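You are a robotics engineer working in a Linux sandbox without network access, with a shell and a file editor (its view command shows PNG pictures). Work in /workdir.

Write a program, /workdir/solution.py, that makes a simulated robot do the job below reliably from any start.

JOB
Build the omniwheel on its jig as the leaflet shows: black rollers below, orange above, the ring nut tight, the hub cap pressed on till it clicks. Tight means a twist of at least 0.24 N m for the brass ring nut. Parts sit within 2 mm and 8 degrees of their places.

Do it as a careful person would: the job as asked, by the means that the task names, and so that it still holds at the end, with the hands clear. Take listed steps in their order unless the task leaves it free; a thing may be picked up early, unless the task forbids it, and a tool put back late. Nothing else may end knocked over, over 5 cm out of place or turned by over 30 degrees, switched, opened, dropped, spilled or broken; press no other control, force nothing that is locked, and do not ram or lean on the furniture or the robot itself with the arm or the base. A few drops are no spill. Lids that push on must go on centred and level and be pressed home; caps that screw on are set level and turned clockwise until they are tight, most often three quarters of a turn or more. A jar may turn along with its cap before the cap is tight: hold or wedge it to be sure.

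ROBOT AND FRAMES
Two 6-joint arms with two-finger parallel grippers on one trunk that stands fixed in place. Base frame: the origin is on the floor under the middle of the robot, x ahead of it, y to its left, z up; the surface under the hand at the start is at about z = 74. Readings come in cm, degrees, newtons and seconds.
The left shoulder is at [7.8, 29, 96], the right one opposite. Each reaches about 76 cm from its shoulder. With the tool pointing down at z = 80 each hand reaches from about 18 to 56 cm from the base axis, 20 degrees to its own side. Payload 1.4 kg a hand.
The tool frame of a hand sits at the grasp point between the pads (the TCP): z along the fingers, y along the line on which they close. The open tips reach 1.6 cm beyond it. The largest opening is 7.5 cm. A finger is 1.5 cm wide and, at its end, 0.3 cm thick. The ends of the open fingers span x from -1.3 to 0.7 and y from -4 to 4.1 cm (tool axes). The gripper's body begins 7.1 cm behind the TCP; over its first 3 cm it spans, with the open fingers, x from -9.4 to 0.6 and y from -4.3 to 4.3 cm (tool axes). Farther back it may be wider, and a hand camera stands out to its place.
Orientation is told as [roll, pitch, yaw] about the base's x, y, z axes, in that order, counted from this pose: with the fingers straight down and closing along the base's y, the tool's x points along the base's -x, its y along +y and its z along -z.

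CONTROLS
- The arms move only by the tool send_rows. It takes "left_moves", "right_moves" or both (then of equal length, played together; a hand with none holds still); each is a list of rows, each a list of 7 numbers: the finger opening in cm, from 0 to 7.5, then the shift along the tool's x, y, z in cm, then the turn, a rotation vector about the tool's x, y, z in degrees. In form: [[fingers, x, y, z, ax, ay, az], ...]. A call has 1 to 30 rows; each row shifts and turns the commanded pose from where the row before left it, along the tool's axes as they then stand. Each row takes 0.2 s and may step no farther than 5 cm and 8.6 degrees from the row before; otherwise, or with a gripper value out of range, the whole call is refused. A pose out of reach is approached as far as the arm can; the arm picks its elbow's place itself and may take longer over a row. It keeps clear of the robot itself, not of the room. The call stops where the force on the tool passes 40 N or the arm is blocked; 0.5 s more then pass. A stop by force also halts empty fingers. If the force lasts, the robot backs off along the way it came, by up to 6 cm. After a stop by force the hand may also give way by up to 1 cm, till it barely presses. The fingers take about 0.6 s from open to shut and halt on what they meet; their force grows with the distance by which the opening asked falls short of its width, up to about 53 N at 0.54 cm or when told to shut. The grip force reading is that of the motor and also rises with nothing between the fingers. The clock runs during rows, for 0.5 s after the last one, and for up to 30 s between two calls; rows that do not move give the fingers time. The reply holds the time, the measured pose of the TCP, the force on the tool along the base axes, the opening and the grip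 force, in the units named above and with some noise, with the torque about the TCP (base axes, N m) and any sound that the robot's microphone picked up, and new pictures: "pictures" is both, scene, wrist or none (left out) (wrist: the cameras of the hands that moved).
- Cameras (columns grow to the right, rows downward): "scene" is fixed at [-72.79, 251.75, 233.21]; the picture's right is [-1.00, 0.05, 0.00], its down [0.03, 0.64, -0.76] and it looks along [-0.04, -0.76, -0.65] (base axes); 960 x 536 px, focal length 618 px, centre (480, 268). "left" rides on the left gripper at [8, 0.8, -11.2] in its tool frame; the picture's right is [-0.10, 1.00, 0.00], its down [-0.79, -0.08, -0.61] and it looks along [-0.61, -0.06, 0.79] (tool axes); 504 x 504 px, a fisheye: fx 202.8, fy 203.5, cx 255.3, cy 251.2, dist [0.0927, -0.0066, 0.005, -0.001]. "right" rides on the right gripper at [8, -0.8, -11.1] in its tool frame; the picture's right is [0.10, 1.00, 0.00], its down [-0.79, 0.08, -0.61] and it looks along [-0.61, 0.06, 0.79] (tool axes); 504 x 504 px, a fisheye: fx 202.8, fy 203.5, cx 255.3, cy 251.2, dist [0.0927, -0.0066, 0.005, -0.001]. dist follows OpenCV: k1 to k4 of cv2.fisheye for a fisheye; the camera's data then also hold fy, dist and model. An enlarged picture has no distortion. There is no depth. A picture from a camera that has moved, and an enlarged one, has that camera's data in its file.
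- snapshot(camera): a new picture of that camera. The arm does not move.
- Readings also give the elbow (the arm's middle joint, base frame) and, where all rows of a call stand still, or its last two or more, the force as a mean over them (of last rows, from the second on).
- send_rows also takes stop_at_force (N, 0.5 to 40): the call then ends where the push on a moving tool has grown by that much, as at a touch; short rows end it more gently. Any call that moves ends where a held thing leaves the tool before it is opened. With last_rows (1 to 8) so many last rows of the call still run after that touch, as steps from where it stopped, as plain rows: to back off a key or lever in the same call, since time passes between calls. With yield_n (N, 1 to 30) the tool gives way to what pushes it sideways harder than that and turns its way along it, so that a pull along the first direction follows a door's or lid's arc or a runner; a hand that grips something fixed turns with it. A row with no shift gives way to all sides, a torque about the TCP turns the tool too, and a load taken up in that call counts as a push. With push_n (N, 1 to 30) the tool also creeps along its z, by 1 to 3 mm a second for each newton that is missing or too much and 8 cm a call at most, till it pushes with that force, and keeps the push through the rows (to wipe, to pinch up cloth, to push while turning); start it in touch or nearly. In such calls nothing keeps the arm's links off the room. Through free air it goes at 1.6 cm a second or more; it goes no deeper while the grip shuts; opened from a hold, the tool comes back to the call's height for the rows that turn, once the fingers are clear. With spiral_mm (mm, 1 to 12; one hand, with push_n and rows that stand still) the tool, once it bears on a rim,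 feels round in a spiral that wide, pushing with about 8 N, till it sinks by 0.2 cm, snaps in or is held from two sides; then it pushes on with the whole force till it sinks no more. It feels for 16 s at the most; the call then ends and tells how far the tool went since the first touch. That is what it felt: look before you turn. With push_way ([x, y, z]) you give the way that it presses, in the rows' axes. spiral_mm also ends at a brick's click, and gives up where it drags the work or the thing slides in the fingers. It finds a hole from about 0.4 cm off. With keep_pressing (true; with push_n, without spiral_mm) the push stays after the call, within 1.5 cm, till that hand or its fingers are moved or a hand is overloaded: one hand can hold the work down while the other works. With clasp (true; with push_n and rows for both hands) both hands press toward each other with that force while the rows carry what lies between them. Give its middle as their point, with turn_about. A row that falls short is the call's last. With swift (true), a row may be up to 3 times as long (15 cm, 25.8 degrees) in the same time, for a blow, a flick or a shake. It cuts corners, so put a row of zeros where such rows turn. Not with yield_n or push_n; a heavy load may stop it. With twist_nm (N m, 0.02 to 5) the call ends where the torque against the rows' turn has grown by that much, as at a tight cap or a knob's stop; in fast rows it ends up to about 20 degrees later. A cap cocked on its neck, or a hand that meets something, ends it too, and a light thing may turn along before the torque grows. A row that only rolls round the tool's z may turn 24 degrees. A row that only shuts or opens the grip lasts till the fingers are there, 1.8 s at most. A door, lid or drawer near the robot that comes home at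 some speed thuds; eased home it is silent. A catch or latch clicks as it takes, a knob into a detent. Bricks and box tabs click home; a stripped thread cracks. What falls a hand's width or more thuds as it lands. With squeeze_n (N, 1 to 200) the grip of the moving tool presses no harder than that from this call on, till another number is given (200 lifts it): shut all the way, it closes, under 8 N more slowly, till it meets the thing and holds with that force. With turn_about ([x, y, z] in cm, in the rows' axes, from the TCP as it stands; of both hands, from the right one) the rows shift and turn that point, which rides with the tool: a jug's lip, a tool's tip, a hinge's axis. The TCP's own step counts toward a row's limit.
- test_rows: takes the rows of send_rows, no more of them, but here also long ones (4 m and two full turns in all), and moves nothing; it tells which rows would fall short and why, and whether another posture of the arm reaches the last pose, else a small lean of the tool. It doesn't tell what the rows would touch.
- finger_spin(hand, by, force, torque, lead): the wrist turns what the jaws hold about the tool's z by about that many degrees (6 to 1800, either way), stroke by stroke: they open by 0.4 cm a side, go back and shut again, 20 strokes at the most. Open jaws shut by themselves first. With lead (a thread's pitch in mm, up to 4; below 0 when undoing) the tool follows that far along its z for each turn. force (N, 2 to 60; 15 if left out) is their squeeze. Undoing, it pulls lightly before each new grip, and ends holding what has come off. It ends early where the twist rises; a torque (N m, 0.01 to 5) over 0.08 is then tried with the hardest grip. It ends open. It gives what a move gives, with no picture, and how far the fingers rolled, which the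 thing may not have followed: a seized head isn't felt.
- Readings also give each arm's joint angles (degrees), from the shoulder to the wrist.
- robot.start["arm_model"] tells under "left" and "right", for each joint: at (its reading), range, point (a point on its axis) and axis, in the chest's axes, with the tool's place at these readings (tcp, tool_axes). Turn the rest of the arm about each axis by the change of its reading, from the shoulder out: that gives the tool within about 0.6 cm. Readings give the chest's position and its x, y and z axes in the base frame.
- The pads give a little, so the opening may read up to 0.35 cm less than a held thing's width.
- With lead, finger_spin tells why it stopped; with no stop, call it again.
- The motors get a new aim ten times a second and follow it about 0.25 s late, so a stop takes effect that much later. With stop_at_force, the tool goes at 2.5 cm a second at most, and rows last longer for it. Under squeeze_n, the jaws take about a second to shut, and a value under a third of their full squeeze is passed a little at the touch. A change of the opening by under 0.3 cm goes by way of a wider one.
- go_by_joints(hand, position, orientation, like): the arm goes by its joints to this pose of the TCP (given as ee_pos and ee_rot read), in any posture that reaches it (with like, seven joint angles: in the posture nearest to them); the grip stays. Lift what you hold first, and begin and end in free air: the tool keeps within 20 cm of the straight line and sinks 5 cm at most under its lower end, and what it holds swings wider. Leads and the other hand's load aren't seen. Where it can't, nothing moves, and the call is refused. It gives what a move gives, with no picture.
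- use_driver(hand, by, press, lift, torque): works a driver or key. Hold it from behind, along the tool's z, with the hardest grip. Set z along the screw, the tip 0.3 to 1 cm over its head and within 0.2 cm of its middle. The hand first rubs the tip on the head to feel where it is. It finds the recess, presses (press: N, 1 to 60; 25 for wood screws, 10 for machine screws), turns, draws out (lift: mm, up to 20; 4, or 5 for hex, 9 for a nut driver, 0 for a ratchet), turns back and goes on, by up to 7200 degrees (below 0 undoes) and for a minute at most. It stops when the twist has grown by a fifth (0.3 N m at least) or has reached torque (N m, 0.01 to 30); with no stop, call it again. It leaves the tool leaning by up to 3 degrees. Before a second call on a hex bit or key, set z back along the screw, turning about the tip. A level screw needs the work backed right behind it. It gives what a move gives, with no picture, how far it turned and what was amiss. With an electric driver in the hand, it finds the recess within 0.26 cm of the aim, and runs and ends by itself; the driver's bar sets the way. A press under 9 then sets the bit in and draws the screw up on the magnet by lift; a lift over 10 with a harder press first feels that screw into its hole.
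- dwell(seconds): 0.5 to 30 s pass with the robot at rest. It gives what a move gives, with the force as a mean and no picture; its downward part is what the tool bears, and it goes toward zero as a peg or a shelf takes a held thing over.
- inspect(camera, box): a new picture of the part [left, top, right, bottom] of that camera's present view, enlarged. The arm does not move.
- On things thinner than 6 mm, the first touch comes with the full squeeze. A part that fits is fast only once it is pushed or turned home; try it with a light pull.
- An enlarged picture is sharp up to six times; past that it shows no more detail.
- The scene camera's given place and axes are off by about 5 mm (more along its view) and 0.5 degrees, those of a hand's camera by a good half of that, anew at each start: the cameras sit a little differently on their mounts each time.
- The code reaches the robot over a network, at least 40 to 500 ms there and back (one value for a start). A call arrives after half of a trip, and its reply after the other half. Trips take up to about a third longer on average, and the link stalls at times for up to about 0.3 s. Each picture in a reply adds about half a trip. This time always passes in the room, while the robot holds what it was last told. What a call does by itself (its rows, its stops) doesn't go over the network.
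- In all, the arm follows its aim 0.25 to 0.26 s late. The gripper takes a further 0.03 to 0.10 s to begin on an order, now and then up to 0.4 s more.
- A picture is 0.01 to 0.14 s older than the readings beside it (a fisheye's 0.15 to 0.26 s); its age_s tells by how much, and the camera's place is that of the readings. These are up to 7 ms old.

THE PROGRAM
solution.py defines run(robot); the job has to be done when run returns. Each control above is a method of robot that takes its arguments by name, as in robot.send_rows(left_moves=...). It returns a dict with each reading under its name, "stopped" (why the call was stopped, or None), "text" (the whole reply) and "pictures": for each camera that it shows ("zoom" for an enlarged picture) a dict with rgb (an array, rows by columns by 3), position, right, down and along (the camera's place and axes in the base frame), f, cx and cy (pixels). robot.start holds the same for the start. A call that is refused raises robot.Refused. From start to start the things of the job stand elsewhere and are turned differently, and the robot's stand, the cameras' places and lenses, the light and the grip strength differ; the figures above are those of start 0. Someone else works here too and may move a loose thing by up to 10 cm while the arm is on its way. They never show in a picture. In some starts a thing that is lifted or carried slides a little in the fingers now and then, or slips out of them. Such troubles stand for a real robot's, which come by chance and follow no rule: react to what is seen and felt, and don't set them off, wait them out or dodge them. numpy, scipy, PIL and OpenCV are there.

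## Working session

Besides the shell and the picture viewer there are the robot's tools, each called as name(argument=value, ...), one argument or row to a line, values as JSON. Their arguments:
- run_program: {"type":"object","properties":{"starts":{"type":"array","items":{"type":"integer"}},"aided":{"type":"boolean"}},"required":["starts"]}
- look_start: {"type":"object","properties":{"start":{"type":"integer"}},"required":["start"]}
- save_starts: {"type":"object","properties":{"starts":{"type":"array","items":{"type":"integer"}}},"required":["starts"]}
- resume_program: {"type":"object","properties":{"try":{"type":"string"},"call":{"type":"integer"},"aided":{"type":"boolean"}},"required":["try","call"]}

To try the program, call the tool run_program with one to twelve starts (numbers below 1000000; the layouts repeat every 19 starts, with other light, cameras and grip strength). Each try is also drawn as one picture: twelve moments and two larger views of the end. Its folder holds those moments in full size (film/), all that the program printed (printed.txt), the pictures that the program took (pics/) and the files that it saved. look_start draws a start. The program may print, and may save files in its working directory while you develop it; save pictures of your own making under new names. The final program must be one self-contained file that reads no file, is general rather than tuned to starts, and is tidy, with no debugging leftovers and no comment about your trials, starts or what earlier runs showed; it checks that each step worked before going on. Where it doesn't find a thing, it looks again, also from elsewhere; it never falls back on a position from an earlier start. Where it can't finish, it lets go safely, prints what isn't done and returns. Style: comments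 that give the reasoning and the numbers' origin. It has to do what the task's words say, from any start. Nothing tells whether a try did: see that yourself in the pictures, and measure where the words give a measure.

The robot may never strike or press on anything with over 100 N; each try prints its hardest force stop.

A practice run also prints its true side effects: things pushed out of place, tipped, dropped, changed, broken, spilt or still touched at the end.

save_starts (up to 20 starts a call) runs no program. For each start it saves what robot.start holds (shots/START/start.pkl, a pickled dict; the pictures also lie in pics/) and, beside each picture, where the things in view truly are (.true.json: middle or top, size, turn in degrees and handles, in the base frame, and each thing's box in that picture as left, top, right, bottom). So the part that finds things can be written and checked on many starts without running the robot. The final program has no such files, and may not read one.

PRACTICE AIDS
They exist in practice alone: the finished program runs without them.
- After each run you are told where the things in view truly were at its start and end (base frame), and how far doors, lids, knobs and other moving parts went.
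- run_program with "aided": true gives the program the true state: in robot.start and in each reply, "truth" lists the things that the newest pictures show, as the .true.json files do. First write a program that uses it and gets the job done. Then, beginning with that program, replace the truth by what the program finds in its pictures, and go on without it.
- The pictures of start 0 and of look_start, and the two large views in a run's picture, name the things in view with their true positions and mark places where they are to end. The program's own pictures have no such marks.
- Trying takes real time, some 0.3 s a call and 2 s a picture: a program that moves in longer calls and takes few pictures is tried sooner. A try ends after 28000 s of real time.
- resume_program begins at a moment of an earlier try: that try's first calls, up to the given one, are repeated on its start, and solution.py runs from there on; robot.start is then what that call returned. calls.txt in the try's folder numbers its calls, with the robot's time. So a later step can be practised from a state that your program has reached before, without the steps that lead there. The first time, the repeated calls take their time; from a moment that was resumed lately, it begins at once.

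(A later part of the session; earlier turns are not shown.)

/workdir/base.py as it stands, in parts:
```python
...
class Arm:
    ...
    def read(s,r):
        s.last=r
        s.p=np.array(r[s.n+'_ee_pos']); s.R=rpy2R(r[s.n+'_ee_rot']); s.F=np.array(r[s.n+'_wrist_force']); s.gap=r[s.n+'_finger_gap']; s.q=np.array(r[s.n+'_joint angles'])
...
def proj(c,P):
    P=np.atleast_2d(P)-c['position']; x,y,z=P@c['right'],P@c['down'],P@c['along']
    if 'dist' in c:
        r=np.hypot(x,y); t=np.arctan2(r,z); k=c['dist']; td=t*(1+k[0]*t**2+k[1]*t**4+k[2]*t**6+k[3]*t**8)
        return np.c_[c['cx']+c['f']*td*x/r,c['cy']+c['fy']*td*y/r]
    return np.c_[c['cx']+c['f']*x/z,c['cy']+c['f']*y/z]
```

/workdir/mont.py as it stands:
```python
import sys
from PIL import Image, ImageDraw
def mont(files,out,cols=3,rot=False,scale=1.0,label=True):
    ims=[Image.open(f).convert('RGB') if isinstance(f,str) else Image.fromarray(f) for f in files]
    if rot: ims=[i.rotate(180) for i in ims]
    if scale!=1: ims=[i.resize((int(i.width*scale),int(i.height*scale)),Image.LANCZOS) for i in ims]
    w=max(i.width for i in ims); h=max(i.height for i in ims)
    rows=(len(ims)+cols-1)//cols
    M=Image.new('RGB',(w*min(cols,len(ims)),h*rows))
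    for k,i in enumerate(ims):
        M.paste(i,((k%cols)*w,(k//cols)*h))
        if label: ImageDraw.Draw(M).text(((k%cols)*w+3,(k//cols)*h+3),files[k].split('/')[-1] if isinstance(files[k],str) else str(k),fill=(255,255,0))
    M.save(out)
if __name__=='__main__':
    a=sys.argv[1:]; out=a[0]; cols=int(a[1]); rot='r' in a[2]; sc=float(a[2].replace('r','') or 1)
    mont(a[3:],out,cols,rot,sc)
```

```bash
mkdir -p /workdir/src; cd /workdir/src; cat > a_geometry.py <<'EOF'
import cv2
import numpy as np
from scipy.spatial.transform import Rotation

TABLE_Z = 74.0


# ---------------------------------------------------------------- poses (4 x 4, cm, degrees)

def shift(x=0.0, y=0.0, z=0.0):
    pose = np.eye(4)
    pose[:3, 3] = x, y, z
    return pose


def _turn(i, j, degrees):
    pose = np.eye(4)
    c, s = np.cos(np.radians(degrees)), np.sin(np.radians(degrees))
    pose[i, i], pose[i, j], pose[j, i], pose[j, j] = c, -s, s, c
    return pose


def rx(degrees):
    return _turn(1, 2, degrees)


def ry(degrees):
    return _turn(2, 0, degrees)


def rz(degrees):
    return _turn(0, 1, degrees)


def inv(pose):
    out = np.eye(4)
    out[:3, :3] = pose[:3, :3].T
    out[:3, 3] = -pose[:3, 3] @ pose[:3, :3]
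    return out


def apply(pose, points):
    return np.asarray(points, float) @ pose[:3, :3].T + pose[:3, 3]


def nudged(pose, step):
    """The pose shifted by step[:3] and turned about its own origin by step[3:], in outer axes."""
    out = pose.copy()
    out[:3, :3] = cv2.Rodrigues(np.radians(np.asarray(step[3:], float)))[0] @ pose[:3, :3]
    out[:3, 3] += step[:3]
    return out


def difference(start, goal):
    """The step for which nudged(start, step) is the goal."""
    turn = Rotation.from_matrix(goal[:3, :3] @ start[:3, :3].T).as_rotvec(degrees=True)
    return np.r_[goal[:3, 3] - start[:3, 3], turn]


def norm(vectors):
    return np.linalg.norm(vectors, axis=-1)


def unit(vectors):
    return vectors / np.maximum(norm(vectors), 1e-9)[..., None]


def yaw_of(pose):
    return np.degrees(np.arctan2(pose[1, 0], pose[0, 0]))


def tilt_of(pose):
    return np.degrees(np.arccos(np.clip(pose[2, 2], -1, 1)))


def wrapped(angle, period=360.0):
    return (angle + period / 2) % period - period / 2
EOF
cat > b_shapes.py <<'EOF'


# ---------------------------------------------------------------- solid models

EDGE_STEP = 0.1     # spacing of the points on a model's edges


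class Section:
    """A flat figure (first loop: outline, further loops: holes) with a table of distances."""
    CELL, BORDER = 0.02, 1.5

    def __init__(self, loops):
        self.low = loops[0].min(0) - self.BORDER
        size = ((loops[0].max(0) + self.BORDER - self.low) / self.CELL).astype(int) + 1
        mask = np.zeros(size[::-1], np.uint8)
        cv2.fillPoly(mask, [np.int32((loop - self.low) / self.CELL * 16) for loop in loops], 1, shift=4)
        self.table = self.CELL * (cv2.distanceTransform(1 - mask, cv2.DIST_L2, 5)
                                  - cv2.distanceTransform(mask, cv2.DIST_L2, 5) + 0.5)

    def distance(self, u, v):
        rows, columns = self.table.shape
        column = np.clip((u - self.low[0]) / self.CELL + 0.5, 0, columns - 1).astype(int)
        row = np.clip((v - self.low[1]) / self.CELL + 0.5, 0, rows - 1).astype(int)
        return self.table[row, column]


def along_path(corners):
    """Evenly spaced points on a chain of straight lines: rows of place and direction."""
    legs = np.diff(corners, axis=0)
    ends = np.r_[0, np.cumsum(norm(legs))]
    count = max(1, round(ends[-1] / EDGE_STEP))
    way = (np.arange(count) + 0.5) * ends[-1] / count
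    leg = np.searchsorted(ends, way) - 1
    directions = unit(legs)[leg]
    return np.c_[corners[leg] + directions * (way - ends[leg])[:, None], directions]


def around_loop(loop, z):
    return along_path(np.c_[np.r_[loop, loop[:1]], np.full(len(loop) + 1, z)])


def polar(radius, degrees):
    angles = np.radians(degrees)
    return radius * np.c_[np.cos(angles), np.sin(angles)]


def circle(radius):
    return polar(radius, np.arange(0, 360, 5))


def hexagon(across_flats):
    """Two of its flats face along x."""
    return polar(across_flats / np.sqrt(3), np.arange(30, 360, 60))


def rectangle(x0, x1, y0, y1):
    return np.array([[x0, y0], [x1, y0], [x1, y1], [x0, y1]], float)


class Prism:
    """A flat figure drawn out along z."""

    def __init__(self, loops, bottom, top, frame=np.eye(4)):
        self.section, self.bottom, self.top, self.frame = Section(loops), bottom, top, frame
        edges = [around_loop(loop, z) for loop in loops for z in (bottom, top)]
        for loop in loops:
            sides = unit(loop - np.roll(loop, 1, 0))
            sharp = (sides * np.roll(sides, -1, 0)).sum(1) < 0.8
            edges += [along_path(np.array([[x, y, bottom], [x, y, top]])) for x, y in loop[sharp]]
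        self.edges = np.vstack(edges)

    def distance(self, points):
        x, y, z = np.moveaxis(points, -1, 0)
        return np.maximum(self.section.distance(x, y), np.maximum(self.bottom - z, z - self.top))

    def outline(self, eye):
        return np.zeros((0, 6))


class Turned:
    """A body of revolution about z, from its outer profile of (radius, z) and its bore's radius."""

    def __init__(self, profile, bore=0.0, frame=np.eye(4)):
        profile = np.array(profile, float)
        self.frame = frame
        (first, bottom), (last, top) = profile[0], profile[-1]
        inner = bore or -1.0
        self.section = Section([np.r_[profile, [[inner, top], [inner, bottom]]]])
        rings = [(first, bottom), (last, top)] + ([(bore, bottom), (bore, top)] if bore else [])
        self.edges = np.vstack([around_loop(circle(radius), z) for radius, z in rings])
        self.flank = along_path(profile)

    def distance(self, points):
        x, y, z = np.moveaxis(points, -1, 0)
        return self.section.distance(np.hypot(x, y), z)

    def outline(self, eye):
        """Where the lines of sight from the eye graze the flank."""
        r, z, dr, dz = self.flank.T
        cosine = (r + dr / dz * (eye[2] - z)) / max(np.hypot(eye[0], eye[1]), 1e-6)
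        grazed = np.abs(cosine) < 0.9
        sides = []
        for sign in (-1, 1):
            angle = np.arctan2(eye[1], eye[0]) + sign * np.arccos(np.clip(cosine, -1, 1))
            c, s = np.cos(angle), np.sin(angle)
            points = np.c_[r * c, r * s, z]
            directions = unit(np.cross(np.c_[dz * c, dz * s, -dr], eye - points))
            sides.append(np.c_[points, directions][grazed])
        return np.vstack(sides)


def moved_edges(pose, edges):
    return np.c_[apply(pose, edges[:, :3]), edges[:, 3:] @ pose[:3, :3].T]


class Shape:
    """A union of solids."""

    def __init__(self, *solids):
        self.solids = solids
        edges = np.vstack([moved_edges(solid.frame, solid.edges) for solid in solids])
        self.middle = (edges[:, :3].min(0) + edges[:, :3].max(0)) / 2
        self.radius = norm(edges[:, :3] - self.middle).max()
        # Where two solids merely join, half or all of a small ring round the edge is inside.
        first = unit(np.cross(edges[:, 3:], [0.36, 0.48, 0.8]))
        second = np.cross(edges[:, 3:], first)
        ring = np.stack([edges[:, :3] + a * first + b * second for a, b in polar(0.12, np.arange(0, 360, 10))])
        buried = (self.distance(ring) < 0).mean(0)
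        self.edges = edges[(np.abs(buried - 0.5) > 0.08) & (buried < 0.85)]

    def distance(self, points):
        """Signed distance from the surface; exact enough up to Section.BORDER."""
        return np.min([solid.distance(apply(inv(solid.frame), points)) for solid in self.solids], axis=0)

    def edges_from(self, eye):
        outlines = [moved_edges(solid.frame, solid.outline(apply(inv(solid.frame), eye))) for solid in self.solids]
        return np.vstack([self.edges] + outlines)


def clearance(points, bodies):
    """Each point's distance from the nearest of the bodies, which are pairs of shape and pose."""
    gaps = np.full(points.shape[:-1], Section.BORDER)
    for shape, pose in bodies:
        offset = points - apply(pose, shape.middle)
        near = np.einsum("...i,...i", offset, offset) < (shape.radius + Section.BORDER) ** 2
        if near.any():
            gaps[near] = np.minimum(gaps[near], shape.distance(apply(inv(pose), points[near])))
    return gaps
EOF
cat > c_parts.py <<'EOF'


# ---------------------------------------------------------------- the parts, measured in close-up pictures

DISC_RADIUS, POCKET_FLOOR, POCKET_HALF = 4.8, 2.7, 1.225
AXLE_RADIUS, SLOT_HALF, SLOT_END, SLOT_DEPTH = 4.0, 0.25, 1.7, 0.4
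BORE = 2.1


def star(slots, turned=0):
    """A disc's outline: six pockets, the first along x, with or without the slots for the pins."""
    wall = [(POCKET_FLOOR, POCKET_HALF)]
    if slots:
        inner, outer = AXLE_RADIUS - SLOT_HALF, AXLE_RADIUS + SLOT_HALF
        wall += [(inner, POCKET_HALF), (inner, SLOT_END), (outer, SLOT_END), (outer, POCKET_HALF)]
    wall = np.array(wall)
    corner = np.degrees(np.arcsin(POCKET_HALF / DISC_RADIUS))
    next_wall = (wall[::-1] * [1, -1]) @ rz(60)[:2, :2].T
    sixth = np.r_[wall, polar(DISC_RADIUS, np.linspace(corner, 60 - corner, 9)), next_wall]
    return [np.vstack([sixth @ rz(turned + 60 * k)[:2, :2].T for k in range(6)]), hexagon(BORE)]


def slotted_layer(bottom, top, turned=0):
    return Prism(star(False, turned), bottom, top - SLOT_DEPTH), Prism(star(True, turned), top - SLOT_DEPTH, top)


JIG = Shape(Prism([rectangle(-5, 5, -5, 5)], 0, 0.8), Turned([(2.6, 0.8), (2.6, 2.4)]),
            Prism([circle(2.6), hexagon(3.6)], 2.4, 3.0))
GREY = Shape(*slotted_layer(0, 1.3))
WHITE = Shape(Prism(star(False), 0, 0.9), *slotted_layer(0.9, 2.2, 30))
BLUE = Shape(Prism(star(False, 30), 0, 0.9), Prism([circle(1.7), hexagon(BORE)], 0.9, 2.5))
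HUB = Shape(Prism([hexagon(3.4)], 0, 0.6), Prism([hexagon(2.0)], 0.6, 6.0), Turned([(0.7, 6.0), (0.7, 8.2), (0.55, 8.4)]))
EOF
cat > d_vision.py <<'EOF'


# ---------------------------------------------------------------- pictures

class View:
    """A picture, its lens and the camera's pose (x right, y down, z ahead)."""

    def __init__(self, picture, pose):
        self.rgb, self.pose = picture["rgb"], pose
        self.focal = np.array([picture["f"], picture.get("fy", picture["f"])])
        self.centre = np.array([picture["cx"], picture["cy"]]) - 0.5
        self.fisheye = picture.get("dist")
        self.size = np.array(self.rgb.shape[1::-1])
        smooth = cv2.GaussianBlur(self.rgb.astype(np.float32), (0, 0), 0.9)
        # Slopes are scaled by the brightness round about, so that edges in the shade count too.
        gain = 1 / np.sqrt(cv2.GaussianBlur(smooth.mean(2), (0, 0), 6) + 10)[..., None]
        self.slope_x = cv2.Sobel(smooth, cv2.CV_32F, 1, 0) / 8 * gain
        self.slope_y = cv2.Sobel(smooth, cv2.CV_32F, 0, 1) / 8 * gain
        self.smooth = smooth

    def _bent(self, angle):
        return angle * np.polyval(np.r_[self.fisheye[::-1], 1], angle ** 2)

    def pixels(self, points):
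        local = apply(inv(self.pose), points)
        if self.fisheye is None:
            return self.centre + self.focal * local[..., :2] / np.maximum(local[..., 2:], 1e-3)
        angle = np.arctan2(norm(local[..., :2]), local[..., 2])
        return self.centre + self.focal * unit(local[..., :2]) * self._bent(np.minimum(angle, 1.6))[..., None]

    def rays(self, pixels):
        flat = (np.asarray(pixels, float) - self.centre) / self.focal
        if self.fisheye is not None:
            angles = np.linspace(0, 1.5, 300)
            flat = unit(flat) * np.tan(np.interp(norm(flat), self._bent(angles), angles))[..., None]
        return unit(np.concatenate([flat, np.ones_like(flat[..., :1])], -1)) @ self.pose[:3, :3].T

    def on_plane(self, pixels, z):
        rays, eye = self.rays(pixels), self.pose[:3, 3]
        return eye + rays * (z - eye[2]) / np.minimum(rays[..., 2:], -1e-3)

    def shows(self, pixels, border=3):
        return ((pixels > border) & (pixels < self.size - 1 - border)).all(-1)

    def scale_at(self, point):
        """Pixels per cm."""
        return self.focal[0] / norm(point - self.pose[:3, 3])

    def edge_strength(self, pixels, normals):
        """Colour change along the normals, less part of that across them. pixels: n x m x 2."""
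        grid = pixels.astype(np.float32)
        dx, dy = (cv2.remap(slope, grid, None, cv2.INTER_LINEAR) for slope in (self.slope_x, self.slope_y))
        nx, ny = normals[:, None, :1], normals[:, None, 1:]
        return norm(dx * nx + dy * ny), norm(dx * ny - dy * nx)


FAINT_EDGE = 0.22   # slope at which an edge counts by half; the cameras' grain gives about 0.08
SIGHT_STEPS = np.cumsum(np.linspace(0.08, 0.45, 44))


def edge_weight(along, across):
    square = np.maximum(along ** 2 - 3 * across ** 2, 0)
    return square / (along ** 2 + FAINT_EDGE ** 2)


def visible_edges(view, shape, pose, others=(), most=700):
    """The shape's edges (in its own frame) that neither it nor the other bodies hide."""
    eye = view.pose[:3, 3]
    edges = shape.edges_from(apply(inv(pose), eye))
    edges = edges[view.shows(view.pixels(apply(pose, edges[:, :3])))]
    if len(edges) > most:
        edges = edges[np.linspace(0, len(edges) - 1, most).astype(int)]
    points = apply(pose, edges[:, :3])
    sight = points[:, None] + unit(eye - points)[:, None] * SIGHT_STEPS[:, None]
    return edges[(clearance(sight, [(shape, pose), *others]) > -0.025).all(1)]


def projected(view, edges, pose):
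    """Pixels of the edge points and the edges' normals in the picture."""
    edges = moved_edges(pose, edges)
    pixels = view.pixels(edges[:, :3])
    return pixels, unit(view.pixels(edges[:, :3] + 0.01 * edges[:, 3:]) - pixels)[:, ::-1] * [1, -1]


def edge_candidates(view, pixels, normals, reach):
    """For each point, offsets along its normal and a weight that is above zero at edges only."""
    offsets = np.arange(-np.ceil(reach) - 1, np.ceil(reach) + 2)
    along, across = view.edge_strength(pixels[:, None] + normals[:, None] * offsets[:, None], normals)
    before, here, after = along[:, :-2], along[:, 1:-1], along[:, 2:]
    peak = (here > before) & (here >= after)
    fraction = np.where(peak, (after - before) / np.maximum(2 * (2 * here - before - after), 1e-9), 0)
    return offsets[1:-1] + fraction, peak * edge_weight(here, across[:, 1:-1])


class Fit:
    """A fitted pose. support: the share of the visible edges that the picture bears out."""

    def __init__(self, pose, support=0.0, count=0, information=np.zeros((6, 6))):
        self.pose, self.support, self.count, self.information = pose, support, count, information


def fit_pose(view, shape, pose, spread, others=(), reach=0.2, expected=None):
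    """Draws the shape's edges onto the picture's, from a pose that is within reach cm of them.

    spread: how far the pose may lie off the expected one, as six standard deviations in the outer
    axes or as their covariance. Each model point weighs all picture edges near it, within a
    window that narrows from round to round.
    """
    expected = pose if expected is None else expected
    spread = np.asarray(spread, float)
    prior = np.linalg.inv(spread) if spread.ndim == 2 else np.diag(spread ** -2)
    widest = max(2.0, reach * view.scale_at(apply(pose, shape.middle)))
    for round_, window in enumerate(np.r_[np.geomspace(widest, 1.0, 7), 1.0]):
        if round_ % 3 == 0:
            edges = visible_edges(view, shape, pose, others)
            if len(edges) < 12:
                return Fit(pose)
        pixels, normals = projected(view, edges, pose)
        offsets, strengths = edge_candidates(view, pixels, normals, 3 * window)
        slopes = np.stack([((view.pixels(apply(nudged(pose, step), edges[:, :3])) - pixels) * normals).sum(1)
                           for step in 0.01 * np.eye(6)], 1) / 0.01
        step, so_far = np.zeros(6), difference(expected, pose)
        for _ in range(5):
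            nearness = strengths * np.exp(-0.5 * ((offsets - (slopes @ step)[:, None]) / window) ** 2)
            weights = nearness / (nearness.sum(1, keepdims=True) + 0.2) / window ** 2
            information = slopes.T @ (slopes * weights.sum(1, keepdims=True))
            step = np.linalg.solve(information + prior, slopes.T @ (weights * offsets).sum(1) - prior @ so_far)
        pose = nudged(pose, step)
    return Fit(pose, nearness.max(1).mean(), len(edges), information)


def slide_search(view, shape, poses, reach, others=(), keep=3):
    """Slides the edges of each pose over the picture by up to reach cm; gives the best poses."""
    middle = apply(poses[0], shape.middle)
    scale = view.scale_at(middle)
    cell = max(2, round(0.1 * scale))
    span = int(reach * scale / cell) + 1
    maps = []
    for nx, ny in polar(1, np.arange(0, 180, 22.5)).astype(np.float32):
        along = norm(view.slope_x * nx + view.slope_y * ny)
        weight = edge_weight(along / 2, norm(view.slope_x * ny - view.slope_y * nx) / 2)
        small = cv2.resize(weight, None, fx=1 / cell, fy=1 / cell, interpolation=cv2.INTER_AREA)
        # Taking off the wider surroundings keeps clutter from attracting the model.
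        maps.append(np.pad(cv2.GaussianBlur(small, (0, 0), 0.8) - 0.7 * cv2.GaussianBlur(small, (0, 0), 4), span + 1))
    windows = np.lib.stride_tricks.sliding_window_view(np.array(maps), (2 * span + 1,) * 2, axis=(1, 2))
    found = []
    for pose in poses:
        edges = visible_edges(view, shape, pose, others, most=350)
        if len(edges) < 12:
            continue
        pixels, normals = projected(view, edges, pose)
        layer = np.round(np.degrees(np.arctan2(normals[:, 1], normals[:, 0])) / 22.5).astype(int) % 8
        column, row = ((pixels + 0.5) / cell).astype(int).T + 1
        score = windows[layer, row, column].mean(0)
        down, right = np.array(np.unravel_index(score.argmax(), score.shape)) - span
        middle = apply(pose, shape.middle)
        there = view.on_plane(view.pixels(middle) + cell * np.array([right, down]), middle[2])
        found.append((score.max(), shift(*(there - middle)) @ pose))
    return [pose for _, pose in sorted(found, key=lambda entry: -entry[0])[:keep]]
EOF
cd ..; cat > lib.py <<'EOF'
import glob as _g, pickle, time, sys, os
for _f in sorted(_g.glob('/workdir/src/[a-y]_*.py')): exec(compile(open(_f).read(),_f,'exec'))
from mont import mont
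np.set_printoptions(precision=2,suppress=True,linewidth=220)
def campose(c):
    T=np.eye(4); T[:3,:3]=Rotation.from_matrix(np.c_[c['right'],c['down'],c['along']]).as_matrix(); T[:3,3]=c['position']; return T
def overlay(view,items,others=(),z=2,text=None):
    im=cv2.resize(view.rgb,None,fx=z,fy=z,interpolation=cv2.INTER_CUBIC)
    for k,(sh,T) in enumerate(items):
        e=visible_edges(view,sh,T,[b for j,b in enumerate(items) if j!=k]+list(others),most=1500)
        for u in (view.pixels(apply(T,e[:,:3]))+.5)*z-.5: cv2.circle(im,(int(u[0]*16),int(u[1]*16)),14,[(255,255,0),(255,0,255),(0,255,255),(255,0,0)][k%4],-1,cv2.LINE_AA,4)
    if text: cv2.putText(im,text,(5,40),0,0.7,(255,255,255),2)
    return im
EOF
cat > t1.py <<'EOF'
from lib import *
o=pickle.load(open('runs/006_start0/out.pkl','rb'))
S=dict(jig=JIG,white=WHITE,grey=GREY,blue=BLUE,hub=HUB)
ims=[]
for i in [0,18,24,28,31,49]:
    c=o[i]; t=time.time(); v=View(c,campose(c)); sh=S[c['name']]
    ys=range(-20,21,5) if c['name']=='jig' else range(0,60,5)
    P=slide_search(v,sh,[shift(c['P'][0],c['P'][1],74)@rz(y) for y in ys],3); t1=time.time()
    f=max([fit_pose(v,sh,p,[1,1,1,4,4,10],reach=.25) for p in P],key=lambda f:f.support)
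    print(c['name'],f.support,f.count,f.pose[:3,3],yaw_of(f.pose),tilt_of(f.pose),t1-t,time.time()-t1)
    ims.append(overlay(v,[(sh,f.pose)]))
mont(ims,'my/m.png',3,scale=.65)
EOF
python3 t1.py
```

```text
jig 0.4573427498360926 518 [48.38 10.16 74.26] 1.551035621148227 1.284852297897559 0.2597849369049072 0.16475152969360352
jig 0.3761726640118867 470 [48.27  9.15 74.17] 2.402397785345756 1.2705426223667127 0.2063753604888916 0.15604686737060547
white 0.41938820328332244 366 [60.54 24.94 74.27] 44.82085342188382 0.9363730222513851 0.19336223602294922 0.14149188995361328
grey 0.4226651427415553 471 [74.88 32.15 74.32] 60.60643989260414 0.9235554582848151 0.18554377555847168 0.14011001586914062
hub 0.4772192622719171 478 [59.39  8.62 76.58] 29.234646576441715 7.691056893404938 0.19667434692382812 0.14815092086791992
blue 0.4447453732274155 457 [61.68  0.13 75.74] 31.462864797577748 5.082745927505542 0.18029999732971191 0.13800263404846191
```

View /workdir/my/m.png

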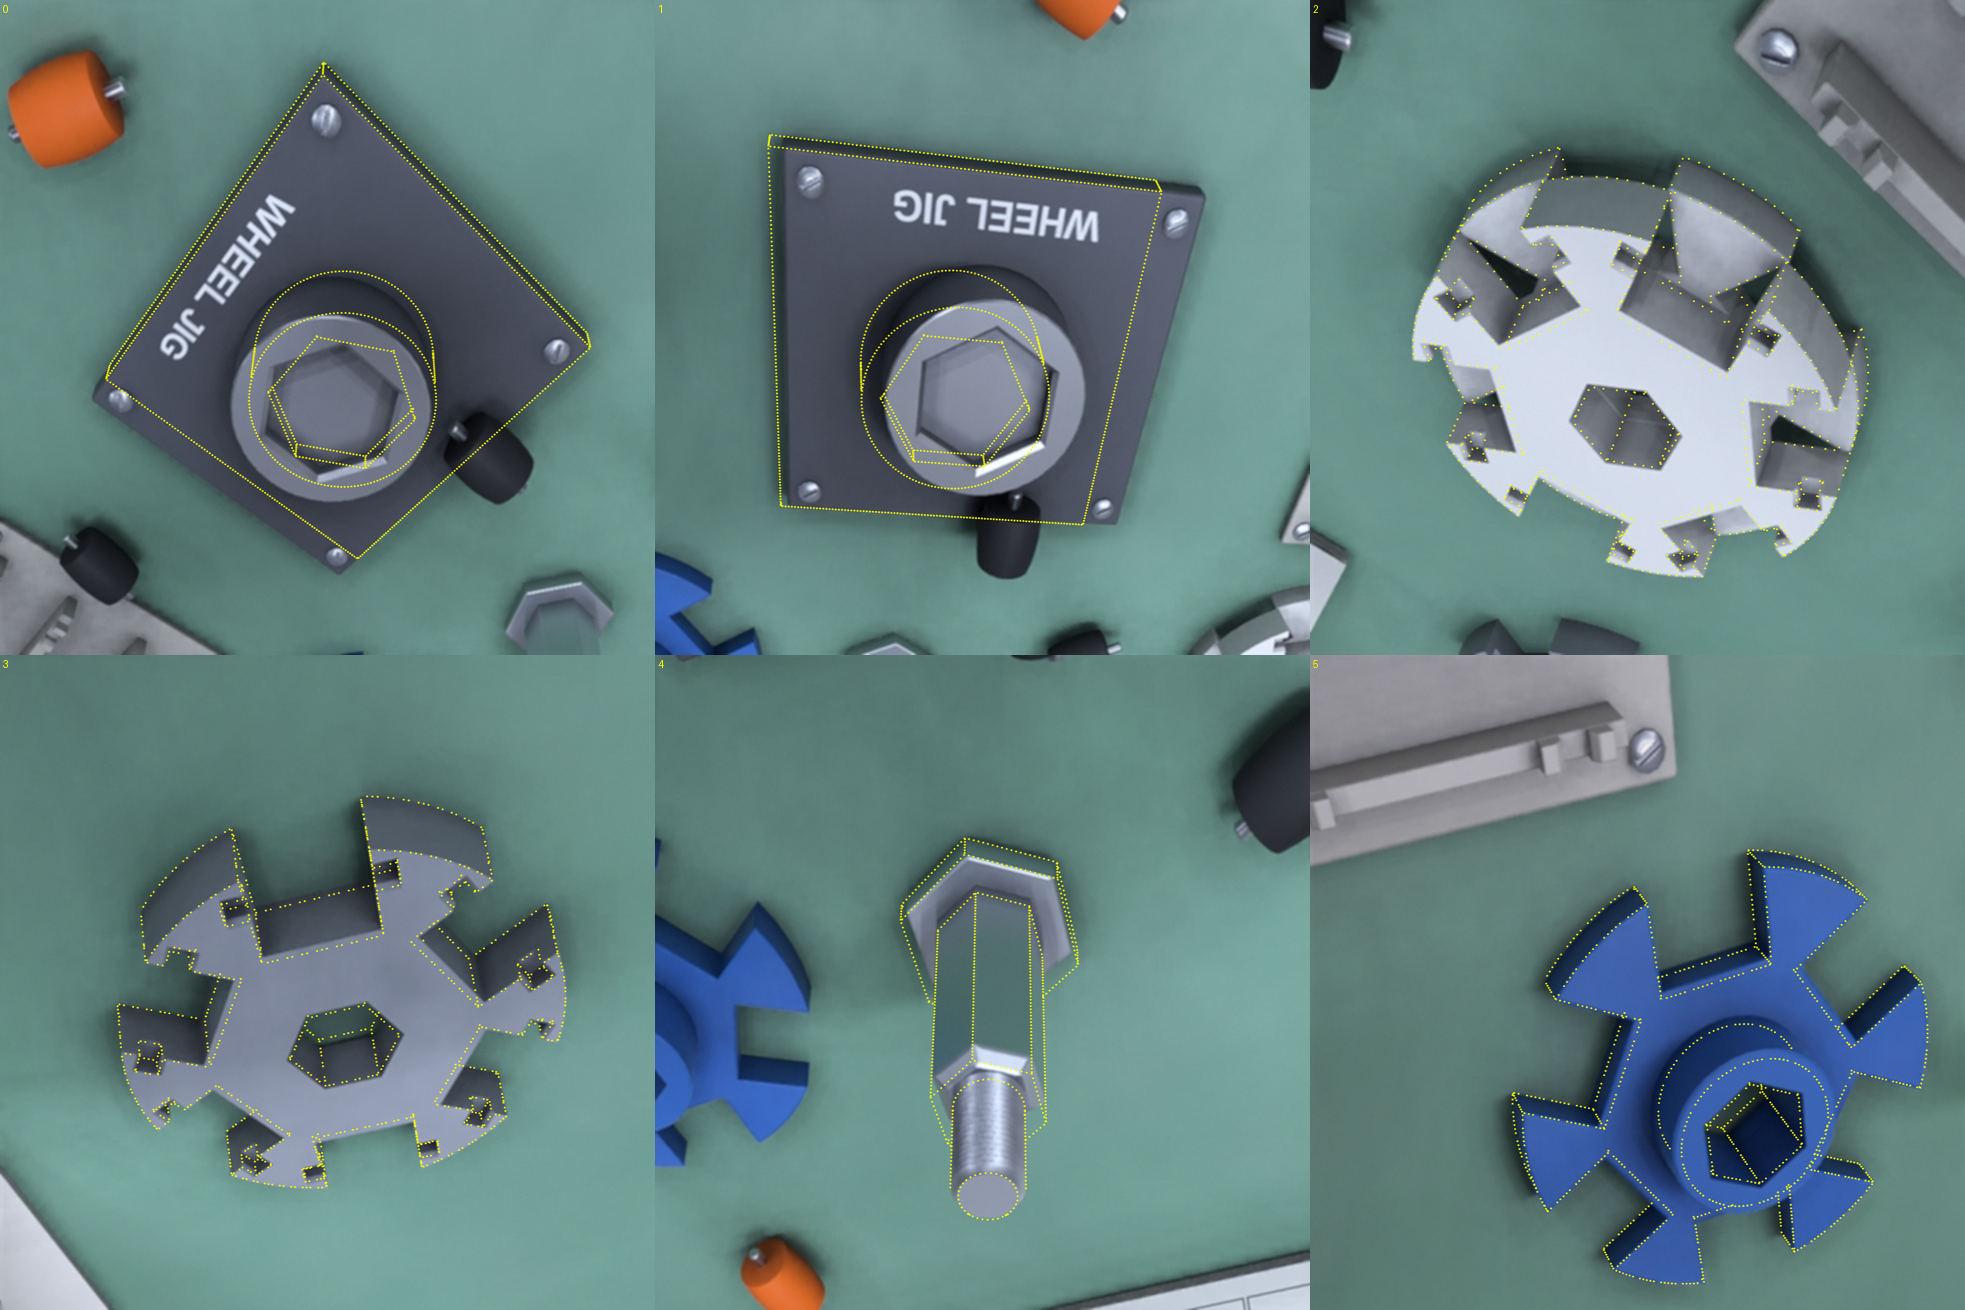

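```bash
cd /workdir; cat > dims.py <<'EOF'
from lib import *
from scipy.spatial import cKDTree
def fitdims(build,par,views,poses,free,windows=(5,4,3,2,1.5,1,1),spread=[.5,.5,.5,3,3,5],others=None):
    par=dict(par); poses=list(poses); exp=list(poses); n=len(free)
    for w in windows:
        sh=build(**par); D=0.02
        alt=[build(**dict(par,**{k:par[k]+D})) for k in free]
        data=[]
        for i,(v,T) in enumerate(zip(views,poses)):
            e=visible_edges(v,sh,T,others[i] if others else (),most=2500); px,nr=projected(v,e,T); off,st=edge_candidates(v,px,nr,3*w)
            J=[((v.pixels(apply(nudged(T,s),e[:,:3]))-px)*nr).sum(1)/.01 for s in .01*np.eye(6)]
            for a in alt:
                ae=a.edges_from(apply(inv(T),v.pose[:3,3])); d,ix=cKDTree(ae*[1,1,1,.3,.3,.3]).query(e*[1,1,1,.3,.3,.3])
                p2,n2=projected(v,ae[ix],T); j=((p2-px)*unit(nr+n2)).sum(1)/D; j[d>.09]=0; J.append(j)
            data.append((np.stack(J,1),off,st))
        N=len(views); x=np.zeros(6*N+n)
        for it in range(6):
            H=np.diag(np.r_[np.tile(np.array(spread,float)**-2,N),np.full(n,100.)]); b=np.zeros(6*N+n); sup=[]
            for i,(J,off,st) in enumerate(data):
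                ix=np.r_[6*i:6*i+6,6*N:6*N+n]
                ne=st*np.exp(-.5*((off-(J@x[ix])[:,None])/w)**2); W=ne/(ne.sum(1,keepdims=True)+.2)/w**2
                H[np.ix_(ix,ix)]+=J.T@(J*W.sum(1,keepdims=True)); b[ix]+=J.T@(W*off).sum(1); sup.append(ne.max(1).mean())
            x=np.linalg.solve(H,b)
        poses=[nudged(T,x[6*i:6*i+6]) for i,T in enumerate(poses)]
        for k,d in zip(free,x[6*N:]): par[k]+=d
    print({k:round(float(v),3) for k,v in par.items()},'sup',np.array(sup))
    return par,poses,build(**par)
def init(c,sh,ys,P=None,reach=3):
    v=View(c,campose(c)); P=c['P'] if P is None else P
    Q=slide_search(v,sh,[shift(P[0],P[1],74)@rz(y) for y in ys],reach)
    return v,max([fit_pose(v,sh,p,[1,1,.3,2,2,10],reach=.25) for p in Q],key=lambda f:f.support).pose
EOF
cat > t2.py <<'EOF'
from dims import *
import lib
o=pickle.load(open('runs/006_start0/out.pkl','rb'))
o4=pickle.load(open('runs/004_start0/out.pkl','rb'))
for k,n,P in [('white1','white',[60.3,24.7]),('grey1','grey',[74.6,32]),('blue1','blue',[60,-1.3]),('hub1','hub',[60.4,8.2])]: o.append(dict(o4[k],name=n,P=P,hand='x'))
ims=[]
def setg(**k):
    for a,b in k.items(): setattr(lib,a,b)
G=dict(POCKET_FLOOR=2.8,POCKET_HALF=1.25,AXLE_RADIUS=4.0,SLOT_HALF=.25,SLOT_END=1.7,SLOT_DEPTH=.4,BORE=2.1)
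def grey(h,**k): setg(**k); return Shape(*slotted_layer(0,h))
def white(h,m,**k): setg(**k); return Shape(Prism(star(False),0,m),*slotted_layer(m,h,30))
def blue(h,m,r,**k): setg(**k); return Shape(Prism(star(False,30),0,m),Prism([circle(r),hexagon(k['BORE'])],m,h))
def jig(a,b,c,t,r,h,af): return Shape(Prism([rectangle(-a,b,-c,c)],0,t),Turned([(r,t),(r,h-.6)]),Prism([circle(r),hexagon(af)],h-.6,h,rz(30)))
def hub(af,t,s,h,r,r2,H): return Shape(Prism([hexagon(af)], 0, t), Prism([hexagon(s)], t, h), Turned([(r, h), (r, H-.2), (r2, H)]))
for name,b,par,free,ys in [('grey',grey,dict(G,h=1.3),None,range(0,60,5)),('white',white,dict(G,h=2.2,m=.9),None,range(0,60,5)),('blue',blue,dict(G,h=2.5,m=.9,r=1.8),['POCKET_FLOOR','POCKET_HALF','BORE','h','m','r'],range(0,60,5)),
      ('hub',hub,dict(af=3.4,t=.6,s=2,h=6,r=.7,r2=.55,H=8.4),['t','s','h','r','r2','H'],range(0,60,5)),
      ('jig',jig,dict(a=5.5,b=4.5,c=5.5,t=.8,r=2.8,h=3,af=3.8),['a','b','t','r','h','af'],range(-10,11,3))]:
    cs=[c for c in o if c['name']==name][:14]
    V,P=zip(*[init(c,b(**par),ys) for c in cs])
    par,P,sh=fitdims(b,par,V,P,free or list(par),windows=(10,8,6,5,4,3,2,1.5,1,1) if name=='jig' else (4,3,2,1.5,1,1,1))
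    for T in P: print('  ',T[:3,3],round(yaw_of(T),1),round(tilt_of(T),1))
    ims.append(overlay(V[-1],[(sh,P[-1])]))
ims.append(overlay(V[0],[(sh,P[0])]))
mont(ims,'my/m.png',3,scale=.65)
EOF
python3 t2.py
```

```text
{'POCKET_FLOOR': 2.858, 'POCKET_HALF': 1.196, 'AXLE_RADIUS': 3.993, 'SLOT_HALF': 0.306, 'SLOT_END': 1.679, 'SLOT_DEPTH': 0.456, 'BORE': 2.252, 'h': 1.294} sup [0.65 0.66 0.66 0.66]
   [74.87 31.92 74.37] 60.0 1.4
   [74.87 32.16 74.34] 60.5 1.1
   [74.93 32.36 74.37] 0.5 1.0
   [74.93 32.25 74.41] 60.5 1.0
{'POCKET_FLOOR': 2.858, 'POCKET_HALF': 1.195, 'AXLE_RADIUS': 4.0, 'SLOT_HALF': 0.303, 'SLOT_END': 1.676, 'SLOT_DEPTH': 0.466, 'BORE': 2.254, 'h': 2.1, 'm': 0.792} sup [0.64 0.66 0.64 0.61]
   [60.55 24.94 74.37] 44.9 0.9
   [60.16 24.82 74.37] 44.7 1.3
   [60.18 24.9  74.39] 44.6 1.4
   [60.52 24.67 74.33] 44.9 0.7
{'POCKET_FLOOR': 2.856, 'POCKET_HALF': 1.202, 'AXLE_RADIUS': 4.0, 'SLOT_HALF': 0.25, 'SLOT_END': 1.7, 'SLOT_DEPTH': 0.4, 'BORE': 2.258, 'h': 2.467, 'm': 0.875, 'r': 1.895} sup [0.76 0.76 0.75 0.72]
   [61.66  0.12 75.8 ] 31.5 5.0
   [61.46  0.75 76.12] 31.6 5.5
   [60.06  1.07 76.52] 31.6 6.4
   [60.94  0.45 75.95] 31.4 5.7
{'af': 3.4, 't': 0.523, 's': 2.2, 'h': 5.402, 'r': 0.771, 'r2': 0.659, 'H': 8.309} sup [0.55 0.66 0.63 0.73]
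   [60.22  7.93 74.16] 28.6 1.2
   [60.76  8.14 74.47] 28.5 1.4
   [60.72  8.06 74.48] 28.0 1.4
   [60.73  8.15 74.47] 28.4 1.5
{'a': 5.03, 'b': 5.024, 'c': 5.5, 't': 0.756, 'r': 2.813, 'h': 3.012, 'af': 3.816} sup [0.71 0.68 0.75 0.7  0.73 0.76 0.74 0.71 0.72 0.64 0.68 0.75 0.6  0.67]
   [48.48  9.58 74.06] 1.6 1.2
   [48.23  9.56 74.13] 1.6 1.5
   [48.4   9.87 74.13] 1.8 1.2
   [48.15  9.6  74.08] 1.5 1.9
   [48.38 10.03 73.93] 2.1 0.5
   [48.3  10.28 73.86] 2.1 0.6
   [48.18  9.78 74.1 ] 2.0 0.9
   [47.88  9.46 74.08] 1.5 1.6
   [48.32 10.23 73.88] 2.1 0.2
   [48.09  9.76 74.19] 1.8 1.4
   [48.27  9.63 74.01] 1.8 0.9
   [48.43  9.84 74.08] 1.8 1.1
   [48.18  9.61 73.88] 2.0 1.6
   [48.46  9.87 74.05] 1.9 1.2
```

View /workdir/my/m.png

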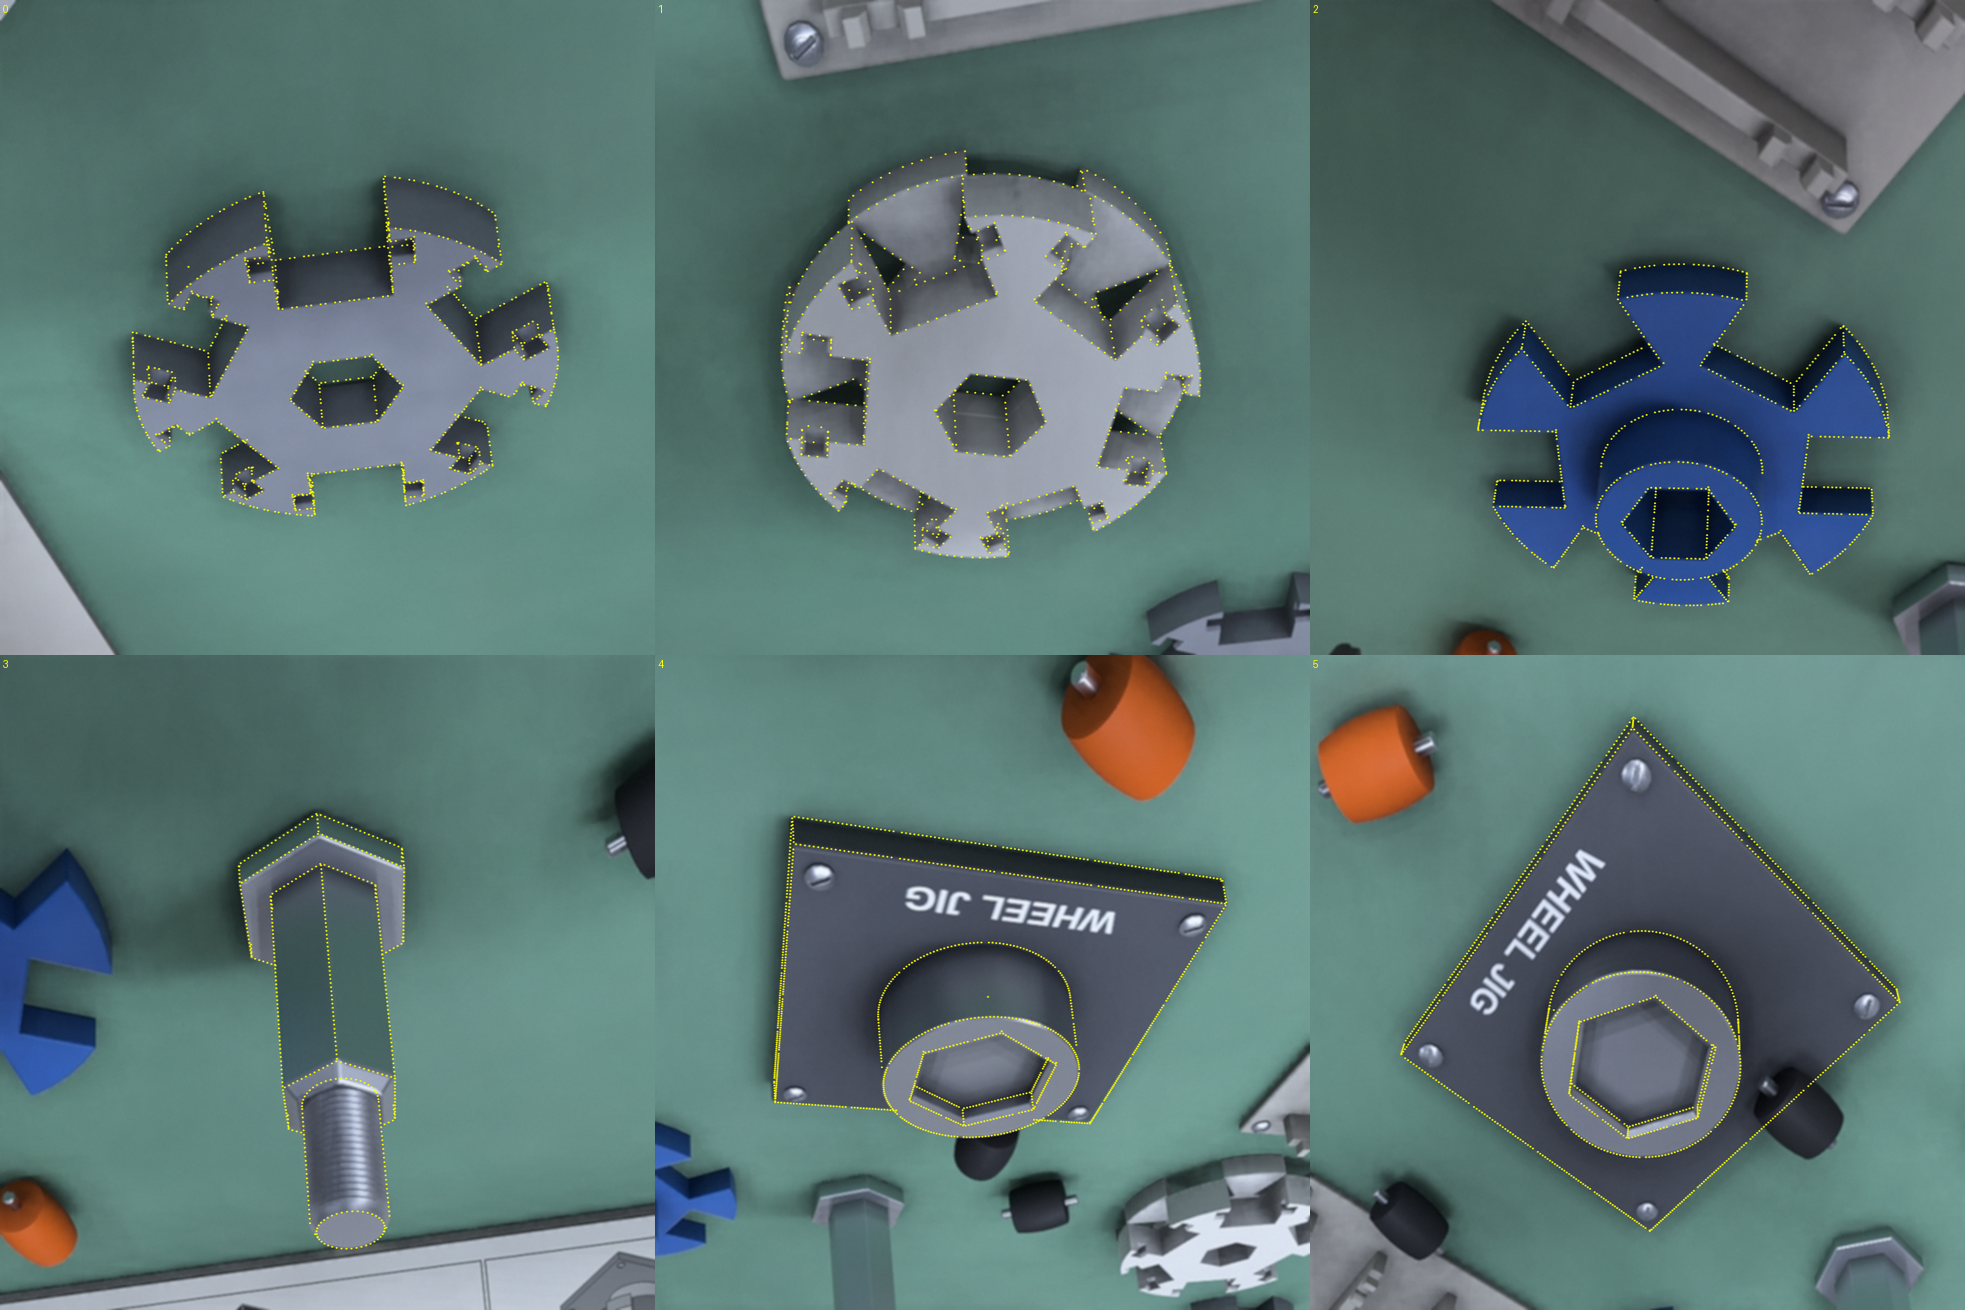

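```bash
cd /workdir; sed -i 's/^DISC_RADIUS, POCKET_FLOOR.*/DISC_RADIUS, POCKET_FLOOR, POCKET_HALF = 4.8, 2.855, 1.2/; s/^AXLE_RADIUS, SLOT.*/AXLE_RADIUS, SLOT_HALF, SLOT_END, SLOT_DEPTH = 4.0, 0.3, 1.68, 0.46/; s/^BORE.*/BORE = 2.25/' src/c_parts.py
python3 - <<'EOF'
s=open('/workdir/src/c_parts.py').read()
s=s[:s.index('JIG = ')]+'''JIG = Shape(Prism([rectangle(-5, 5, -5.5, 5.5)], 0, 0.78), Turned([(2.8, 0.78), (2.8, 2.4)]),
            Prism([circle(2.8), hexagon(3.82)], 2.4, 3.0, rz(30)))
GREY = Shape(*slotted_layer(0, 1.3))
WHITE = Shape(Prism(star(False), 0, 0.85), *slotted_layer(0.85, 2.15, 30))
BLUE = Shape(Prism(star(False, 30), 0, 0.9), Prism([circle(1.9), hexagon(BORE)], 0.9, 2.5))
HUB = Shape(Prism([hexagon(3.4)], 0, 0.55), Prism([hexagon(2.2)], 0.55, 5.45), Turned([(0.77, 5.45), (0.77, 8.2), (0.65, 8.35)]))
'''
open('/workdir/src/c_parts.py','w').write(s)
EOF
cat > t3.py <<'EOF'
from dims import *
o=[c for c in pickle.load(open('runs/006_start0/out.pkl','rb')) if c['name']=='jig']
D=[]
for c in o:
    v,T=init(c,JIG,range(-10,11,3),reach=4)
    for r in (.8,.4,.2): f=fit_pose(v,JIG,T,[2,2,2,6,6,6],reach=r); T=f.pose
    print(c['hand'],round(f.support,2),T[:3,3],difference(np.eye(4),T)[3:],np.sqrt(np.diag(np.linalg.inv(f.information)))*10)
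    D.append(dict(hand=c['hand'],q=np.delete(c['q'],2),qc=c['qc'],p=c['p'],R=c['R'],cam=v.pose,obj=inv(v.pose)@T,sup=f.support))
pickle.dump(D,open('my/cal0.pkl','wb'))
EOF
python3 t3.py
```

```text
left 0.73 [48.44  9.63 74.15] [-0.85  0.25  1.65] [0.06 0.07 0.15 0.92 0.98 0.48]
left 0.65 [48.19  9.6  74.17] [-1.29  0.24  1.73] [0.09 0.08 0.11 0.72 0.77 0.53]
left 0.69 [48.34  9.86 74.16] [-1.21 -0.49  1.7 ] [0.15 0.05 0.12 0.74 0.74 0.72]
left 0.68 [48.1   9.69 74.15] [-1.49  0.71  1.49] [0.07 0.13 0.12 0.67 0.74 0.58]
left 0.74 [48.29  9.99 74.11] [-0.45  0.64  1.85] [0.08 0.04 0.15 1.07 0.97 0.56]
left 0.75 [48.25 10.27 73.95] [0.04 0.61 2.09] [0.07 0.04 0.15 1.05 1.06 0.53]
left 0.71 [48.15  9.82 74.18] [-0.29  0.83  2.07] [0.04 0.08 0.14 0.92 0.97 0.46]
left 0.67 [47.86  9.53 74.16] [-0.97  0.96  1.48] [0.04 0.1  0.12 0.77 0.89 0.54]
left 0.69 [48.27 10.19 73.96] [-0.05  0.01  2.07] [0.07 0.05 0.13 0.92 0.98 0.51]
left 0.64 [48.07  9.88 74.28] [-0.58  1.15  1.8 ] [0.05 0.16 0.14 0.72 0.86 0.67]
left 0.7 [48.22  9.66 74.08] [-0.52  0.34  1.85] [0.07 0.05 0.13 0.94 0.93 0.48]
left 0.69 [48.38  9.83 74.11] [-1.15 -0.49  1.69] [0.16 0.04 0.13 0.8  0.75 0.75]
left 0.59 [48.11  9.71 74.07] [-0.42  0.36  2.02] [0.05 0.04 0.13 1.03 1.12 0.48]
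left 0.63 [48.37  9.82 74.12] [-1.23 -0.82  1.62] [0.16 0.06 0.12 0.7  0.74 0.69]
left 0.69 [48.04  9.67 74.04] [-1.09  0.2   1.9 ] [0.06 0.05 0.12 0.91 1.   0.49]
left 0.62 [48.2   9.62 74.19] [-1.45 -0.02  1.72] [0.16 0.04 0.1  0.63 0.72 0.63]
left 0.64 [48.01  9.9  74.28] [-1.    1.2   1.42] [0.05 0.18 0.11 0.68 0.68 0.59]
left 0.72 [48.33  9.99 74.03] [ 0.12 -0.07  2.02] [0.06 0.05 0.13 1.03 0.98 0.52]
left 0.73 [48.32  9.96 74.  ] [ 0.02 -0.27  1.95] [0.08 0.05 0.15 1.05 0.96 0.54]
left 0.68 [48.38  9.79 74.14] [-0.98 -0.68  1.8 ] [0.13 0.05 0.13 0.84 0.78 0.72]
left 0.63 [47.84  9.76 74.03] [-1.    0.39  2.05] [0.04 0.05 0.15 1.03 1.22 0.53]
left 0.64 [47.68  9.54 73.87] [-1.52  1.1   1.87] [0.04 0.04 0.13 1.08 1.27 0.52]
left 0.67 [48.31  9.69 74.11] [-1.57 -0.59  1.43] [0.19 0.04 0.12 0.7  0.71 0.79]
left 0.69 [48.46 10.08 74.06] [-1.37 -0.22  1.91] [0.19 0.04 0.13 0.73 0.72 0.78]
right 0.62 [48.67 11.87 75.86] [ 2.97 -3.61 -1.01] [0.06 0.19 0.11 0.71 0.74 0.65]
right 0.66 [47.74 13.69 75.62] [ 5.88 -2.69 -1.53] [0.13 0.05 0.12 0.74 0.72 0.7 ]
right 0.64 [48.32 12.59 76.33] [ 4.53 -3.62 -1.82] [0.13 0.08 0.11 0.71 0.81 0.65]
right 0.7 [48.49 13.01 76.17] [ 5.38 -3.42 -1.41] [0.1  0.03 0.12 0.86 0.82 0.71]
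right 0.66 [48.81 12.04 76.58] [ 3.9  -3.5  -1.43] [0.08 0.2  0.12 0.69 0.74 0.68]
right 0.64 [48.64 12.59 75.6 ] [ 3.38 -3.21 -1.31] [0.04 0.14 0.13 0.76 0.93 0.61]
right 0.7 [49.03 12.22 75.58] [ 3.66 -3.73 -1.55] [0.07 0.06 0.12 0.86 0.92 0.53]
right 0.69 [49.   12.6  76.06] [ 3.51 -3.67 -1.36] [0.09 0.14 0.15 0.75 0.87 0.6 ]
right 0.58 [48.9  11.32 75.43] [ 2.44 -3.64 -1.21] [0.04 0.19 0.11 0.7  0.74 0.77]
right 0.63 [47.82 13.24 75.84] [ 5.55 -3.3  -1.82] [0.16 0.04 0.11 0.74 0.82 0.77]
right 0.71 [48.71 13.22 75.84] [ 5.43 -3.45 -1.59] [0.11 0.04 0.13 0.94 0.81 0.71]
right 0.77 [49.09 13.02 76.02] [ 5.31 -3.42 -1.53] [0.09 0.04 0.14 0.97 0.92 0.67]
right 0.61 [47.69 13.27 76.38] [ 5.98 -3.01 -1.63] [0.2  0.07 0.11 0.67 0.78 0.73]
right 0.69 [48.87 13.1  76.05] [ 4.57 -3.32 -1.75] [0.12 0.11 0.16 0.82 0.89 0.62]
right 0.69 [47.36 13.56 75.66] [ 6.22 -2.58 -1.53] [0.19 0.03 0.12 0.68 0.77 0.79]
right 0.65 [48.89 12.47 75.99] [ 3.75 -3.3  -1.55] [0.06 0.17 0.16 0.75 1.01 0.76]
```

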